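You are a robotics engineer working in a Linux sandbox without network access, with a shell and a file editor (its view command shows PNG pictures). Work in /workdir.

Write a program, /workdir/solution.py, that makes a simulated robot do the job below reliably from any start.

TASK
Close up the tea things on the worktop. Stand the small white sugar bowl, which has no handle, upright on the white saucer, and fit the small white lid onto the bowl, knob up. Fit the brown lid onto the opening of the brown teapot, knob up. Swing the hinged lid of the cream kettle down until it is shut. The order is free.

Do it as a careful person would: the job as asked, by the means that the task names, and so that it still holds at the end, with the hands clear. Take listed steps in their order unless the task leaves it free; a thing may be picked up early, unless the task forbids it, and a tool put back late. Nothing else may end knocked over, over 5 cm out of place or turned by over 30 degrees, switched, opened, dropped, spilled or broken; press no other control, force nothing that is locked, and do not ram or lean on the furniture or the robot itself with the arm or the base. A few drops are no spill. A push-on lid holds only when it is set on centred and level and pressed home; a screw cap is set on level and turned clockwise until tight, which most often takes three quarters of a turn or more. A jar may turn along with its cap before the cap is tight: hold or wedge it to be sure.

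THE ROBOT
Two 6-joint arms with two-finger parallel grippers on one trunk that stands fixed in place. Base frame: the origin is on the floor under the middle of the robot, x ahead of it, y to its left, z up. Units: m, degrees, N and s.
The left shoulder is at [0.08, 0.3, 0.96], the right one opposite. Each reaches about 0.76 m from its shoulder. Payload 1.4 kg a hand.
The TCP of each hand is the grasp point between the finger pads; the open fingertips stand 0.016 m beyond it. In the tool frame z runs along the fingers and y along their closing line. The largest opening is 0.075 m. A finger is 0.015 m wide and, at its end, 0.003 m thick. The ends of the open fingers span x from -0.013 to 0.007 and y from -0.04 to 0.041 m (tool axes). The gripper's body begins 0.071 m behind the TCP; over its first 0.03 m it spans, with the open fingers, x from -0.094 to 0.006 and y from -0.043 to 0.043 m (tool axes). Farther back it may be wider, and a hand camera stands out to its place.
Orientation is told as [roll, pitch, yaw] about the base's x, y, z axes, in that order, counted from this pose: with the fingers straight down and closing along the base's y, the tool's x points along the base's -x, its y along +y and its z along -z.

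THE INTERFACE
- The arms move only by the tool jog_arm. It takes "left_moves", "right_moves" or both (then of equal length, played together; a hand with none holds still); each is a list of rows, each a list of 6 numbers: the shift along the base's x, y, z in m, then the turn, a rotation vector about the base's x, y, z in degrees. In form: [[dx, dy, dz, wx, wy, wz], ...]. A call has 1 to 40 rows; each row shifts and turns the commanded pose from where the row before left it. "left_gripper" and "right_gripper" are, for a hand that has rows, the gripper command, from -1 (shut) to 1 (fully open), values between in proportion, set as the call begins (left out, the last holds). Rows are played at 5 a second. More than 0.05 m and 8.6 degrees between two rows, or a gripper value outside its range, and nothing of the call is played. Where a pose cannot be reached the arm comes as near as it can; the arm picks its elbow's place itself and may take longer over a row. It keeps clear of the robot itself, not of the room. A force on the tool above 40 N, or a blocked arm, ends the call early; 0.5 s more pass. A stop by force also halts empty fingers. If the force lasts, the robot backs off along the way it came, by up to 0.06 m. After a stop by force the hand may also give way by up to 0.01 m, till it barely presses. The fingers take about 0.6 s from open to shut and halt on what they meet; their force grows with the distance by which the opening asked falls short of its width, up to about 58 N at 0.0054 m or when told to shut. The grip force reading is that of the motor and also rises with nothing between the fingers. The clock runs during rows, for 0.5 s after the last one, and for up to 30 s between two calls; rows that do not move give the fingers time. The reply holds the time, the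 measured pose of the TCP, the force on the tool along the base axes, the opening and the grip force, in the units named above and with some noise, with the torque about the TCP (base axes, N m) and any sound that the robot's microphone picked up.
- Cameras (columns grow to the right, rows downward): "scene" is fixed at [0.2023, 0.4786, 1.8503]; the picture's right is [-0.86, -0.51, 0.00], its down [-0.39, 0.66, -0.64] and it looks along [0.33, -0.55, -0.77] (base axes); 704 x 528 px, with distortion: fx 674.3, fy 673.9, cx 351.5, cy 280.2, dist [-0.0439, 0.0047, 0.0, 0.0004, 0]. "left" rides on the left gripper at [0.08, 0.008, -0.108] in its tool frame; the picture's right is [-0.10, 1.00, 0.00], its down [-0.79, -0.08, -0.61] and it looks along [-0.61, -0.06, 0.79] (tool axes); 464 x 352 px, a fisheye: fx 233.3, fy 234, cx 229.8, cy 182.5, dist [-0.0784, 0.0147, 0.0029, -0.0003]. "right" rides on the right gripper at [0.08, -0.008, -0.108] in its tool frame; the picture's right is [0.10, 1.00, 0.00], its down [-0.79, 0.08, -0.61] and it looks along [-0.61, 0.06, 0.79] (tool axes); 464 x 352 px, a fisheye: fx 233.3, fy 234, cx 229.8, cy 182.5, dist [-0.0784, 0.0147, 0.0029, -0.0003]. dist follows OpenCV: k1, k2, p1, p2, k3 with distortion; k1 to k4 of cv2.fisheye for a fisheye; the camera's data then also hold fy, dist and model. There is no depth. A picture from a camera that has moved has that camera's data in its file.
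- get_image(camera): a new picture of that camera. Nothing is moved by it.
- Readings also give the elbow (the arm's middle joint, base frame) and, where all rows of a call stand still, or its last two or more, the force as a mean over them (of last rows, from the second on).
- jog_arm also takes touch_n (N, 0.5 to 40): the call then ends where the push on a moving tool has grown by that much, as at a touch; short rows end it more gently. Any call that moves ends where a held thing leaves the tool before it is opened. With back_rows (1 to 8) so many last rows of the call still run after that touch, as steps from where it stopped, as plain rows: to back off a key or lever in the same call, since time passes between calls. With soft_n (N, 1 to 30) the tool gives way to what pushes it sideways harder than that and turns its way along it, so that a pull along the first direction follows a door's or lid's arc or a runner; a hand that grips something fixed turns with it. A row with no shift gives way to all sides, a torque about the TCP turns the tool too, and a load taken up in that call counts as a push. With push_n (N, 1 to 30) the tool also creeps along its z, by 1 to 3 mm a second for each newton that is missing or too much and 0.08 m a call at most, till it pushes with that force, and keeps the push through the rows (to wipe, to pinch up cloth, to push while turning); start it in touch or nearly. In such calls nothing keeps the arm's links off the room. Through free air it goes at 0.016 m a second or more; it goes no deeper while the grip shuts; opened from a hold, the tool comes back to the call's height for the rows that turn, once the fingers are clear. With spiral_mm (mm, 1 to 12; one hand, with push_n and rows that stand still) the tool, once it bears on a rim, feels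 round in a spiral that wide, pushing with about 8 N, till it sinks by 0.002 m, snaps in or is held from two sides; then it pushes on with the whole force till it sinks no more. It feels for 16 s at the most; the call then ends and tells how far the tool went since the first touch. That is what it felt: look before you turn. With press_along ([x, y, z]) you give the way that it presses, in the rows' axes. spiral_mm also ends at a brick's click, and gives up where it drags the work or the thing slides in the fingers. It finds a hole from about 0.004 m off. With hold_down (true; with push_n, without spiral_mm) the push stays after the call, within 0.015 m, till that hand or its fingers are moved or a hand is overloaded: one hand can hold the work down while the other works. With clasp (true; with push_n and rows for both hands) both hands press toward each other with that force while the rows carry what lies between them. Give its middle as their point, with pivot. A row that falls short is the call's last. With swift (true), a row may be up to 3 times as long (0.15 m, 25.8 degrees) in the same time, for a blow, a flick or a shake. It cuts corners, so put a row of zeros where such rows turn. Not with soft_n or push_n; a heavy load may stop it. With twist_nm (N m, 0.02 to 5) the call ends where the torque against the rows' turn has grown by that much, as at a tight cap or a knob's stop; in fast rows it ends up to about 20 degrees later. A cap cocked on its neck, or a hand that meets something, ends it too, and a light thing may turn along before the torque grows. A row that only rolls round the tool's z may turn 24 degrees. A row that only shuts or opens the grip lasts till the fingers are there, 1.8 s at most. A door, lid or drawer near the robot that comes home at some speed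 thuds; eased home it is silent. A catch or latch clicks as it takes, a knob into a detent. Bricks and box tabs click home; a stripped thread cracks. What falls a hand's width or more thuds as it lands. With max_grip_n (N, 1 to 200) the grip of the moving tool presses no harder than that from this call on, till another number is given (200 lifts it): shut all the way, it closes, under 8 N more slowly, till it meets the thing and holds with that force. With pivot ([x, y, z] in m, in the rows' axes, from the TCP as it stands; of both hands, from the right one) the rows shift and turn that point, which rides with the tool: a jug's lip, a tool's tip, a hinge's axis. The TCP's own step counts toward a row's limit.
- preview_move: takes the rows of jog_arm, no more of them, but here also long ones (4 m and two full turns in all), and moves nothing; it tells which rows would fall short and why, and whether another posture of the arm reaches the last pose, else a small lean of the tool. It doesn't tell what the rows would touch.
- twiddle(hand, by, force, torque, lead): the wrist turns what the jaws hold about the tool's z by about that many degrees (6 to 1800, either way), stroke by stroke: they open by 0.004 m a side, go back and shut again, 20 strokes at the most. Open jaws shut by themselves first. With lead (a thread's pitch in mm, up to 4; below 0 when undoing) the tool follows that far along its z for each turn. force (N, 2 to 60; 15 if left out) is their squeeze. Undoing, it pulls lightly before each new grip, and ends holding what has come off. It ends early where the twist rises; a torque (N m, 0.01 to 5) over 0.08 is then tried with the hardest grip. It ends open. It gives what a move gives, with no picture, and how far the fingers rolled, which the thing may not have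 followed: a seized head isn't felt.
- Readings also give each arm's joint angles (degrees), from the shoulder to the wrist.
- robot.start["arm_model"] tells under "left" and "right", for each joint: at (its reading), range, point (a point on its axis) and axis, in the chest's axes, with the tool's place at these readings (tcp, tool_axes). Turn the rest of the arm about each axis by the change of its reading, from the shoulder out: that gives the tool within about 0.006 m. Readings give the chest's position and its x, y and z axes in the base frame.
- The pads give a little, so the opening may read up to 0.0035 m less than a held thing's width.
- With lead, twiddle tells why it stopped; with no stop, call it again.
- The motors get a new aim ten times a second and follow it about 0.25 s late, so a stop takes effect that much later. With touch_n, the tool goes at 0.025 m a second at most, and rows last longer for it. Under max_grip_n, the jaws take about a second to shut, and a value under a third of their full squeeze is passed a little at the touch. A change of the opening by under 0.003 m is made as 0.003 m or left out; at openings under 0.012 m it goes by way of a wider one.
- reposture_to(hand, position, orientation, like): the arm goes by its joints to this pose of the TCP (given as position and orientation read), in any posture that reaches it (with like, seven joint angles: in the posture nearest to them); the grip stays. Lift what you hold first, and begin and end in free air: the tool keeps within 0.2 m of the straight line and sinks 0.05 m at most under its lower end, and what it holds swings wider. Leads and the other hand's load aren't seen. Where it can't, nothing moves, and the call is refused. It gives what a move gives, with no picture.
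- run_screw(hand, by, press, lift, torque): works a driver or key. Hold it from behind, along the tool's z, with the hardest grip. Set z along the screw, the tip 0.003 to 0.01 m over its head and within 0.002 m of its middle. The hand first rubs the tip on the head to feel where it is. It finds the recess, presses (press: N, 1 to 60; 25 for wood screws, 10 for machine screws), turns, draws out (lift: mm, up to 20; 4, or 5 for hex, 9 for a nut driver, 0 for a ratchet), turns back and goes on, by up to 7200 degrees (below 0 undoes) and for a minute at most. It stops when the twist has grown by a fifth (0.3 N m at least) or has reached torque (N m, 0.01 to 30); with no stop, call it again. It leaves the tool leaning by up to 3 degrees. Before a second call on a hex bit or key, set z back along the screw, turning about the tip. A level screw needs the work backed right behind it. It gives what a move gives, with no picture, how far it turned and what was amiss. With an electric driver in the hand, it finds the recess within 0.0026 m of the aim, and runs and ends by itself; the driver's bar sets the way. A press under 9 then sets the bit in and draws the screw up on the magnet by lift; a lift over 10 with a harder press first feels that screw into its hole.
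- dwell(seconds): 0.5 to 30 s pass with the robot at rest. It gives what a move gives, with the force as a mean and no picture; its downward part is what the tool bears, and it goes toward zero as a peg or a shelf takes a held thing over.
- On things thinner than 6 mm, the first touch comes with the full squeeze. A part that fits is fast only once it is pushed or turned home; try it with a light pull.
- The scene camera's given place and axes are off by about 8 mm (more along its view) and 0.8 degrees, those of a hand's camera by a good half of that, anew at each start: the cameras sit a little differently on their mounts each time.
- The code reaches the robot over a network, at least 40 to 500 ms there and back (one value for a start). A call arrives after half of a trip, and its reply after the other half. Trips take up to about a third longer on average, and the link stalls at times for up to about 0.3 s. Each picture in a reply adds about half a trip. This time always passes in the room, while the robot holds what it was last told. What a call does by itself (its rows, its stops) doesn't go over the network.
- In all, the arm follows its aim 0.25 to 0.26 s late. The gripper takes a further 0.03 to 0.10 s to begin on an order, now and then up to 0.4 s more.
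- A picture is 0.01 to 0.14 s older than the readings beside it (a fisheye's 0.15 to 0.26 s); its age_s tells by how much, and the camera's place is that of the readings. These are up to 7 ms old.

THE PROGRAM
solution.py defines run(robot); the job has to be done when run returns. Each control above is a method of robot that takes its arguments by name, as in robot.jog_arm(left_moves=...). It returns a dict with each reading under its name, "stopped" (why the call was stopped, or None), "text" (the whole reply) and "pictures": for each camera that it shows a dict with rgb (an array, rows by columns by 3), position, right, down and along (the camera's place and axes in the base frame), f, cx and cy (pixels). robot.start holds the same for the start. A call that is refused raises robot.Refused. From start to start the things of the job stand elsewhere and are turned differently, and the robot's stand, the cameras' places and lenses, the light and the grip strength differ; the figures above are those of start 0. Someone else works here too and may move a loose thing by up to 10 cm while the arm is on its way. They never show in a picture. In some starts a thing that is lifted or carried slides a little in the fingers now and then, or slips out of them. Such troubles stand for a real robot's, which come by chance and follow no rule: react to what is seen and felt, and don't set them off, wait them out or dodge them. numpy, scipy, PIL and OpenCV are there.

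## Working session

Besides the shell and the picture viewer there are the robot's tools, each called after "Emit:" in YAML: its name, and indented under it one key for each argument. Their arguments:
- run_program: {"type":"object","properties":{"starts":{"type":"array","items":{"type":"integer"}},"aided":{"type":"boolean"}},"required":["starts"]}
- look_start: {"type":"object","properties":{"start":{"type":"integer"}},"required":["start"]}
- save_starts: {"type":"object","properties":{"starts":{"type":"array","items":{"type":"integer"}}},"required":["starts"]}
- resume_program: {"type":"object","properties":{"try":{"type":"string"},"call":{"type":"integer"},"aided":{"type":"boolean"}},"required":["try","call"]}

Start 0 reads:
time_s: 0.0
left_position: [0.3024, 0.3021, 0.8865]
left_orientation: [0.2, 0.8, 0.0]
left_contact_force: [-1.2, 1.3, -1.3]
left_ft_torque: [0.0, 0.0, -0.01]
left_gripper_width: 0.0749
left_gripper_force: 0.0
left_joint angles: [-0.3, 7.9, 0.0, 118.1, 54.8, 90.2, -0.3]
left_elbow: [0.1161, 0.3, 1.222]
right_position: [0.3085, -0.2999, 0.8847]
right_orientation: [0.4, -0.8, 0.0]
right_contact_force: [-0.1, -0.5, 0.4]
right_ft_torque: [0.0, 0.0, -0.01]
right_gripper_width: 0.0749
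right_gripper_force: 0.1
right_joint angles: [-0.2, 7.9, 0.0, 118.3, 53.1, 89.6, -0.2]
right_elbow: [0.116, -0.2999, 1.222]
chest position: [0.0, 0.0, 0.96]
chest axes: [[1.0, 0.0, 0.0], [0.0, 1.0, 0.0], [0.0, 0.0, 1.0]]
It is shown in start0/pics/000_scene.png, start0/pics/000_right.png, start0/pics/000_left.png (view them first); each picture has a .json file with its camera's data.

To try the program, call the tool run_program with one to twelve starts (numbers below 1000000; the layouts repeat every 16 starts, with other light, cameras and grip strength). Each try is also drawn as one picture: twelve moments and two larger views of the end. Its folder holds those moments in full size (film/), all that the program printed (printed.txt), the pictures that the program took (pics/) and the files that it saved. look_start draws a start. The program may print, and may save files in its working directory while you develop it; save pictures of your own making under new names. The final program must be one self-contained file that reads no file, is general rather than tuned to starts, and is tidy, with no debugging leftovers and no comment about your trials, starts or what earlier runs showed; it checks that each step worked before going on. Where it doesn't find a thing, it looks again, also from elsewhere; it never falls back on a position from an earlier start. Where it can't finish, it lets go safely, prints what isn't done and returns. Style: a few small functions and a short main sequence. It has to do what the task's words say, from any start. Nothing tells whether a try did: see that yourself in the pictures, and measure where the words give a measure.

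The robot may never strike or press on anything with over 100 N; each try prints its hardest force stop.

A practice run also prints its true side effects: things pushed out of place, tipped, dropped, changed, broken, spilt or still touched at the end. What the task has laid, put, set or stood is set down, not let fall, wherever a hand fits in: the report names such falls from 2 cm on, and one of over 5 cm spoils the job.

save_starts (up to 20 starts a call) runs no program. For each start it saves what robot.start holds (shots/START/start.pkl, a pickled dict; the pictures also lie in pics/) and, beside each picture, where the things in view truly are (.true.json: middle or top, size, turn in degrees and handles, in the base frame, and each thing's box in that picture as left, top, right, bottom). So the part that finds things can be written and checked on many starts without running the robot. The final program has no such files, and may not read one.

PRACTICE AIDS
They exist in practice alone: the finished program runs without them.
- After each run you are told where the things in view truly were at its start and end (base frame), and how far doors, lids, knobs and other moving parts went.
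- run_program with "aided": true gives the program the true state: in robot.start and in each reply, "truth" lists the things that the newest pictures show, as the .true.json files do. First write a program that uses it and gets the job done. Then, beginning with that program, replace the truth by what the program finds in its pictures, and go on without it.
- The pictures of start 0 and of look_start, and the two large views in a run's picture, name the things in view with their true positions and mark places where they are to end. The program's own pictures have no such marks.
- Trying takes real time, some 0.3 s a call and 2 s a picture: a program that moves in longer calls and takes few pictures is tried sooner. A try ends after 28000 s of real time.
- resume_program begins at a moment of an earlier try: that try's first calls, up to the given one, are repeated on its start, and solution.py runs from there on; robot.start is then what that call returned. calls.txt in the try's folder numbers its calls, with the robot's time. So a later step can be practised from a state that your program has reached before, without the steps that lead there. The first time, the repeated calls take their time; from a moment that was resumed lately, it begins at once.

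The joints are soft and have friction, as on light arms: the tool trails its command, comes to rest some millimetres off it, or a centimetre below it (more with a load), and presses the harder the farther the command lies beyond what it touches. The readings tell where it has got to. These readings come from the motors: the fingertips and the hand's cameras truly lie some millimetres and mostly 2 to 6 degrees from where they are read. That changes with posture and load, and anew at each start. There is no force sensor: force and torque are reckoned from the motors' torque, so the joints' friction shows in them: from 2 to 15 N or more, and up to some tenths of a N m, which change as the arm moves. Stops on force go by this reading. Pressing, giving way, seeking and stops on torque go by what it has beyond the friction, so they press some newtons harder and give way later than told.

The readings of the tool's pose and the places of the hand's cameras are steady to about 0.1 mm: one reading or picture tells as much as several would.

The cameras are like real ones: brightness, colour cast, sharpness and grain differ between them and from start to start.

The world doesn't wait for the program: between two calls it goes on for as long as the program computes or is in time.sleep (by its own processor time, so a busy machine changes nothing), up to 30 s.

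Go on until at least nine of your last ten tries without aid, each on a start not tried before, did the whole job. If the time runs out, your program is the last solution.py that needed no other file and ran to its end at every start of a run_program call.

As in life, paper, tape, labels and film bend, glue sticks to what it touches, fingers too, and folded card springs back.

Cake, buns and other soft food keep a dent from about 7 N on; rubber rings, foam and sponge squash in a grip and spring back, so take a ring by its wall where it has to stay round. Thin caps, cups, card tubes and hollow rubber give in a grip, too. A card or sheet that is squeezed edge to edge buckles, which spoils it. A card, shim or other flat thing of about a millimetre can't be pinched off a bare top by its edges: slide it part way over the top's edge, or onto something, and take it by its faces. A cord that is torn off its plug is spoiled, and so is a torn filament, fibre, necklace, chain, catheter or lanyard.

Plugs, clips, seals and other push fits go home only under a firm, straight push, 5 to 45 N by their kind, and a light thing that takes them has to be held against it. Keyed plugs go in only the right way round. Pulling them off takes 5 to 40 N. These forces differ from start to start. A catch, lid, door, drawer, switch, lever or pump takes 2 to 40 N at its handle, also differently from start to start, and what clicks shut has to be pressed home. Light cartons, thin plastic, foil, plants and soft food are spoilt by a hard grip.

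```bash
cd /workdir; ls -laR . | head -50; cat start0/pics/*.json; nproc; free -g; python3 -c "import cv2, scipy, numpy, sys; print(sys.version, cv2.__version__, scipy.__version__, numpy.__version__)"; pip list 2>/dev/null
```

```text
.:
total 16
drwxr-xr-x  4 agent agent 4096 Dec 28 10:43 .
drwxr-xr-x 22 root  root  4096 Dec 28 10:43 ..
drwxr-xr-x  2 agent agent 4096 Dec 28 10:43 pics
drwxr-xr-x  3 agent agent 4096 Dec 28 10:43 start0

./pics:
total 8
drwxr-xr-x 2 agent agent 4096 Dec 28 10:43 .
drwxr-xr-x 4 agent agent 4096 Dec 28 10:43 ..

./start0:
total 12
drwxr-xr-x 3 agent agent 4096 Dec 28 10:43 .
drwxr-xr-x 4 agent agent 4096 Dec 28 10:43 ..
drwxr-xr-x 2 agent agent 4096 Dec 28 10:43 pics

./start0/pics:
total 996
drwxr-xr-x 2 agent agent   4096 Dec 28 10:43 .
drwxr-xr-x 3 agent agent   4096 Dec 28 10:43 ..
-rw-r--r-- 1 agent agent    275 Jan  1  1970 000_left.json
-rw-r--r-- 1 agent agent 241363 Jan  1  1970 000_left.png
-rw-r--r-- 1 agent agent    276 Jan  1  1970 000_right.json
-rw-r--r-- 1 agent agent 224924 Jan  1  1970 000_right.png
-rw-r--r-- 1 agent agent    274 Jan  1  1970 000_scene.json
-rw-r--r-- 1 agent agent 529180 Jan  1  1970 000_scene.png
{"position": [0.2242, 0.3092, 0.9947], "right": [0.0981, 0.9952, 0.0042], "down": [0.795, -0.0809, 0.6011], "along": [0.5986, -0.0557, -0.7991], "f": 233.3, "cx": 229.8, "cy": 182.5, "fy": 234.0, "dist": [-0.0784, 0.0147, 0.0029, -0.0003], "model": "fisheye", "age_s": 0.178}{"position": [0.2264, -0.3083, 0.9919], "right": [-0.0976, 0.9952, 0.0059], "down": [0.7785, 0.0726, 0.6235], "along": [0.6201, 0.0655, -0.7818], "f": 233.3, "cx": 229.8, "cy": 182.5, "fy": 234.0, "dist": [-0.0784, 0.0147, 0.0029, -0.0003], "model": "fisheye", "age_s": 0.167}{"position": [0.2023, 0.4786, 1.8503], "right": [-0.8582, -0.5133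, 0.0], "down": [-0.3938, 0.6585, -0.6413], "along": [0.3292, -0.5504, -0.7673], "f": 674.3, "cx": 351.5, "cy": 280.2, "fy": 673.9, "dist": [-0.0439, 0.0047, 0.0, 0.0004, 0], "model": "radial", "age_s": 0.028}2
               total        used        free      shared  buff/cache   available
Mem:               3           0           3           0           0           3
Swap:              0           0           0
3.13.15 (main, Aug  5 2026, 12:25:43) [GCC 15.3.0] 4.12.0 1.16.1 2.3.5
```

View /workdir/start0/pics/000_scene.png

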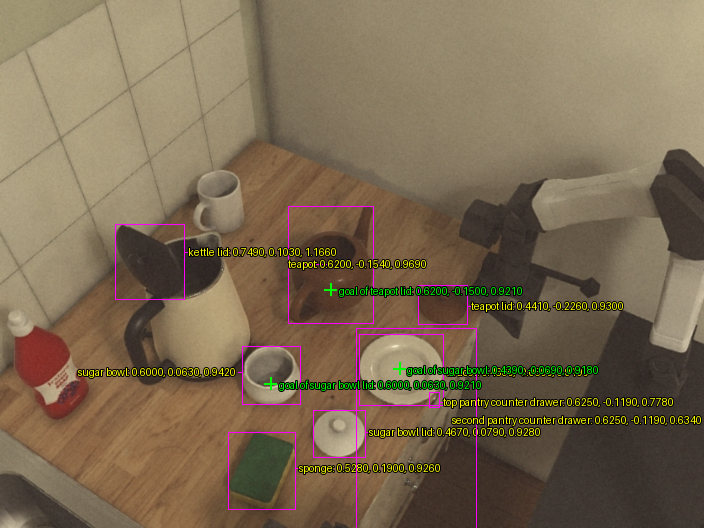

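View /workdir/start0/pics/000_left.png

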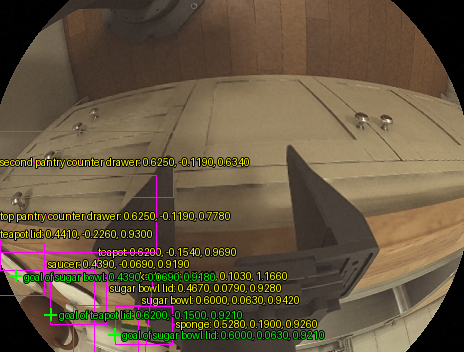

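View /workdir/start0/pics/000_right.png

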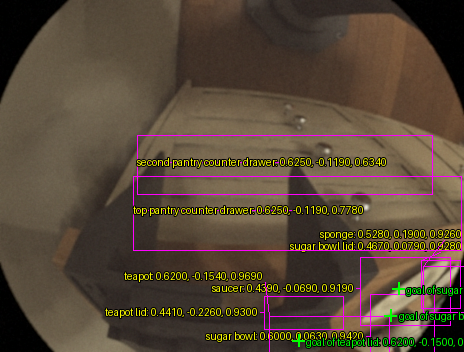

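Emit:
save_starts:
  starts: [0,1,2,3,4,5,6,7,8,9,10,11,12,13,14,15,16,17,18,19]

```text
shots/0: start.pkl, pics/000_scene.true.json, pics/000_right.true.json, pics/000_left.true.json
shots/1: start.pkl, pics/000_scene.true.json, pics/000_right.true.json, pics/000_left.true.json
shots/2: start.pkl, pics/000_scene.true.json, pics/000_right.true.json, pics/000_left.true.json
shots/3: start.pkl, pics/000_scene.true.json, pics/000_right.true.json, pics/000_left.true.json
shots/4: start.pkl, pics/000_scene.true.json, pics/000_right.true.json, pics/000_left.true.json
shots/5: start.pkl, pics/000_scene.true.json, pics/000_right.true.json, pics/000_left.true.json
shots/6: start.pkl, pics/000_scene.true.json, pics/000_right.true.json, pics/000_left.true.json
shots/7: start.pkl, pics/000_scene.true.json, pics/000_right.true.json, pics/000_left.true.json
shots/8: start.pkl, pics/000_scene.true.json, pics/000_right.true.json, pics/000_left.true.json
shots/9: start.pkl, pics/000_scene.true.json, pics/000_right.true.json, pics/000_left.true.json
shots/10: start.pkl, pics/000_scene.true.json, pics/000_right.true.json, pics/000_left.true.json
shots/11: start.pkl, pics/000_scene.true.json, pics/000_right.true.json, pics/000_left.true.json
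shots/12: start.pkl, pics/000_scene.true.json, pics/000_right.true.json, pics/000_left.true.json
shots/13: start.pkl, pics/000_scene.true.json, pics/000_right.true.json, pics/000_left.true.json
shots/14: start.pkl, pics/000_scene.true.json, pics/000_right.true.json, pics/000_left.true.json
shots/15: start.pkl, pics/000_scene.true.json, pics/000_right.true.json, pics/000_left.true.json
shots/16: start.pkl, pics/000_scene.true.json, pics/000_right.true.json, pics/000_left.true.json
shots/17: start.pkl, pics/000_scene.true.json, pics/000_right.true.json, pics/000_left.true.json
shots/18: start.pkl, pics/000_scene.true.json, pics/000_right.true.json, pics/000_left.true.json
shots/19: start.pkl, pics/000_scene.true.json, pics/000_right.true.json, pics/000_left.true.json
```

```bash
cd /workdir; ls shots/0 shots/0/pics; python3 -c "
import json,pickle
print(json.dumps(json.load(open('shots/0/pics/000_scene.true.json')),indent=0).replace('\n',' '))
s=pickle.load(open('shots/0/start.pkl','rb'))
for k,v in s.items():
    if k=='pictures':
        for c,p in v.items(): print(c,{a:(b if a!='rgb' else b.shape) for a,b in p.items()})
    else: print(k,':',v)
"
```

```text
shots/0:
pics
start.pkl

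shots/0/pics:
000_left.json
000_left.png
000_left.true.json
000_right.json
000_right.png
000_right.true.json
000_scene.json
000_scene.png
000_scene.true.json
{ "time_s": 0.0, "things": [ { "name": "sugar bowl", "centre": [ 0.6, 0.063, 0.942 ], "size": [ 0.089, 0.089, 0.065 ], "yaw": -93.0, "tilt": 0, "foot_top_z": [ 0.91, 0.975 ], "box": [ 242, 346, 300, 404 ] }, { "name": "saucer", "centre": [ 0.439, -0.069, 0.919 ], "size": [ 0.136, 0.136, 0.018 ], "yaw": -172.0, "tilt": 0, "foot_top_z": [ 0.91, 0.928 ], "box": [ 359, 334, 443, 405 ] }, { "name": "sugar bowl lid", "centre": [ 0.467, 0.079, 0.928 ], "size": [ 0.078, 0.078, 0.036 ], "yaw": 0.0, "tilt": 0, "foot_top_z": [ 0.91, 0.946 ], "handles": [ [ 0.467, 0.079, 0.942 ] ], "box": [ 313, 410, 365, 457 ] }, { "name": "teapot lid", "centre": [ 0.441, -0.226, 0.93 ], "size": [ 0.086, 0.086, 0.04 ], "yaw": 0.0, "tilt": 0, "foot_top_z": [ 0.91, 0.95 ], "handles": [ [ 0.441, -0.226, 0.946 ] ], "box": [ 418, 285, 467, 324 ] }, { "name": "teapot", "centre": [ 0.62, -0.154, 0.969 ], "size": [ 0.253, 0.14, 0.119 ], "yaw": 90.0, "tilt": 0, "foot_top_z": [ 0.91, 1.029 ], "handles": [ [ 0.62, -0.033, 0.978 ] ], "box": [ 288, 206, 373, 323 ] }, { "name": "kettle lid", "centre": [ 0.749, 0.103, 1.166 ], "handles": [ [ 0.75, 0.124, 1.186 ] ], "moves": "turns", "axis": [ -1.0, 0.0, 0.0 ], "pivot": [ 0.75, 0.112, 1.109 ], "now": 81.8, "shut_open": [ 0.0, 82.0 ], "box": [ 115, 224, 184, 299 ] }, { "name": "sponge", "centre": [ 0.528, 0.19, 0.926 ], "corners": [ [ 0.489, 0.228, 0.913 ], [ 0.508, 0.14, 0.913 ], [ 0.567, 0.152, 0.913 ], [ 0.548, 0.24, 0.939 ] ], "top_z": 0.942, "box": [ 228, 432, 295, 509 ] }, { "name": "top pantry counter drawer", "centre": [ 0.625, -0.119, 0.778 ], "handles": [ [ 0.394, -0.119, 0.796 ] ], "moves": "slides",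 "axis": [ -1.0, 0.0, 0.0 ], "now": 0.0, "shut_open": [ 0.0, 0.475 ], "box": [ 429, 392, 439, 407 ] }, { "name": "second pantry counter drawer", "centre": [ 0.625, -0.119, 0.634 ], "handles": [ [ 0.394, -0.119, 0.652 ] ], "moves": "slides", "axis": [ -1.0, 0.0, 0.0 ], "now": 0.0, "shut_open": [ 0.0, 0.475 ], "box": [ 356, 328, 476, 533 ] } ] }
stopped : None
text : time_s: 0.0
left_position: [0.3024, 0.3021, 0.8865]
left_orientation: [0.2, 0.8, 0.0]
left_contact_force: [-1.2, 1.3, -1.3]
left_ft_torque: [0.0, 0.0, -0.01]
left_gripper_width: 0.0749
left_gripper_force: 0.0
left_joint angles: [-0.3, 7.9, 0.0, 118.1, 54.8, 90.2, -0.3]
left_elbow: [0.1161, 0.3, 1.222]
right_position: [0.3085, -0.2999, 0.8847]
right_orientation: [0.4, -0.8, 0.0]
right_contact_force: [-0.1, -0.5, 0.4]
right_ft_torque: [0.0, 0.0, -0.01]
right_gripper_width: 0.0749
right_gripper_force: 0.1
right_joint angles: [-0.2, 7.9, 0.0, 118.3, 53.1, 89.6, -0.2]
right_elbow: [0.116, -0.2999, 1.222]
chest position: [0.0, 0.0, 0.96]
chest axes: [[1.0, 0.0, 0.0], [0.0, 1.0, 0.0], [0.0, 0.0, 1.0]]
time_s : 0.0
left_position : [0.3024, 0.3021, 0.8865]
left_orientation : [0.2, 0.8, 0.0]
left_contact_force : [-1.2, 1.3, -1.3]
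left_ft_torque : [0.0, 0.0, -0.01]
left_gripper_width : 0.0749
left_gripper_force : 0.0
left_joint angles : [-0.3, 7.9, 0.0, 118.1, 54.8, 90.2, -0.3]
left_elbow : [0.1161, 0.3, 1.222]
right_position : [0.3085, -0.2999, 0.8847]
right_orientation : [0.4, -0.8, 0.0]
right_contact_force : [-0.1, -0.5, 0.4]
right_ft_torque : [0.0, 0.0, -0.01]
right_gripper_width : 0.0749
right_gripper_force : 0.1
right_joint angles : [-0.2, 7.9, 0.0, 118.3, 53.1, 89.6, -0.2]
right_elbow : [0.116, -0.2999, 1.222]
chest position : [0.0, 0.0, 0.96]
chest axes : [[1.0, 0.0, 0.0], [0.0, 1.0, 0.0], [0.0, 0.0, 1.0]]
scene {'position': array([0.2023, 0.4786, 1.8503]), 'right': array([-0.8582, -0.5133,  0.    ]), 'down': array([-0.3938,  0.6585, -0.6413]), 'along': array([ 0.3292, -0.5504, -0.7673]), 'f': 674.3, 'cx': 351.5, 'cy': 280.2, 'fy': 673.9, 'dist': array([-0.0439,  0.0047,  0.    ,  0.0004,  0.    ]), 'model': 'radial', 'age_s': 0.028, 'rgb': (528, 704, 3)}
right {'position': array([ 0.2264, -0.3083,  0.9919]), 'right': array([-0.0976,  0.9952,  0.0059]), 'down': array([0.7785, 0.0726, 0.6235]), 'along': array([ 0.6201,  0.0655, -0.7818]), 'f': 233.3, 'cx': 229.8, 'cy': 182.5, 'fy': 234.0, 'dist': array([-0.0784,  0.0147,  0.0029, -0.0003]), 'model': 'fisheye', 'age_s': 0.167, 'rgb': (352, 464, 3)}
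left {'position': array([0.2242, 0.3092, 0.9947]), 'right': array([0.0981, 0.9952, 0.0042]), 'down': array([ 0.795 , -0.0809,  0.6011]), 'along': array([ 0.5986, -0.0557, -0.7991]), 'f': 233.3, 'cx': 229.8, 'cy': 182.5, 'fy': 234.0, 'dist': array([-0.0784,  0.0147,  0.0029, -0.0003]), 'model': 'fisheye', 'age_s': 0.178, 'rgb': (352, 464, 3)}
arm_model : {'left': {'at': [-0.32, 7.86, 0.0, 118.1, 54.83, 90.25, -0.34], 'range': [[-148.0, 173.0], [-88.0, 118.0], [0.0, 0.0], [2.0, 175.0], [-88.0, 88.0], [2.0, 178.0], [-118.0, 118.0]], 'point': [[0.06, 0.3, -0.0409], [0.08, 0.3001, 0.0], [0.08, 0.3001, 0.0], [0.1161, 0.3003, 0.2615], [0.3496, 0.3016, 0.1662], [0.3881, 0.3018, 0.0917], [0.3481, 0.3018, 0.057]], 'axis': [[0.0, 0.0, -1.0], [-0.0056, 1.0, 0.0], [0.0, 0.0, 0.0], [-0.0056, 1.0, 0.0], [-0.0056, 1.0, 0.0], [0.9999, 0.0056, -0.0137], [0.0137, -0.0043, 0.9999]], 'slides': [False, False, False, False, False, False, False], 'tcp': [0.3023, 0.3023, -0.0734], 'tool_axes': [[-0.9999, 0.0003, 0.0137], [0.0004, 1.0, 0.0043], [-0.0137, 0.0043, -0.9999]]}, 'right': {'at': [-0.2, 7.86, 0.0, 118.27, 53.12, 89.63, -0.21], 'range': [[-148.0, 173.0], [-88.0, 118.0], [0.0, 0.0], [2.0, 175.0], [-88.0, 88.0], [2.0, 178.0], [-118.0, 118.0]], 'point': [[0.06, -0.3, -0.0409], [0.08, -0.3, 0.0], [0.08, -0.3, 0.0], [0.1161, -0.3002, 0.2615], [0.3493, -0.301, 0.1655], [0.3898, -0.3012, 0.092], [0.3508, -0.3008, 0.0562]], 'axis': [[0.0, 0.0, 1.0], [0.0035, 1.0, 0.0], [0.0, 0.0, 0.0], [0.0035, 1.0, 0.0], [0.0035, 1.0, 0.0], [-0.9999, 0.0035, -0.0131], [0.0131, 0.0064, -0.9999]], 'slides': [False, False, False, False, False, False, False], 'tcp': [0.3085, -0.3, -0.0753], 'tool_axes': [[-0.9999, -0.0002, -0.0131], [-0.0003, 1.0, 0.0064], [0.0131, 0.0064, -0.9999]]}}
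```

```bash
cd /workdir; mkdir -p v; python3 -c "
import pickle,numpy as np,cv2
for g in range(4):
    ims=[pickle.load(open(f'shots/{i}/start.pkl','rb'))['pictures']['scene']['rgb'] for i in range(g*4,g*4+4)]
    print([i.shape for i in ims])
    m=np.vstack([np.hstack(ims[:2]),np.hstack(ims[2:])])
    cv2.imwrite(f'v/m{g}.png',m[:,:,::-1])
"
```

```text
[(528, 704, 3), (528, 704, 3), (528, 704, 3), (528, 704, 3)]
[(528, 704, 3), (528, 704, 3), (528, 704, 3), (528, 704, 3)]
[(528, 704, 3), (528, 704, 3), (528, 704, 3), (528, 704, 3)]
[(528, 704, 3), (528, 704, 3), (528, 704, 3), (528, 704, 3)]
```

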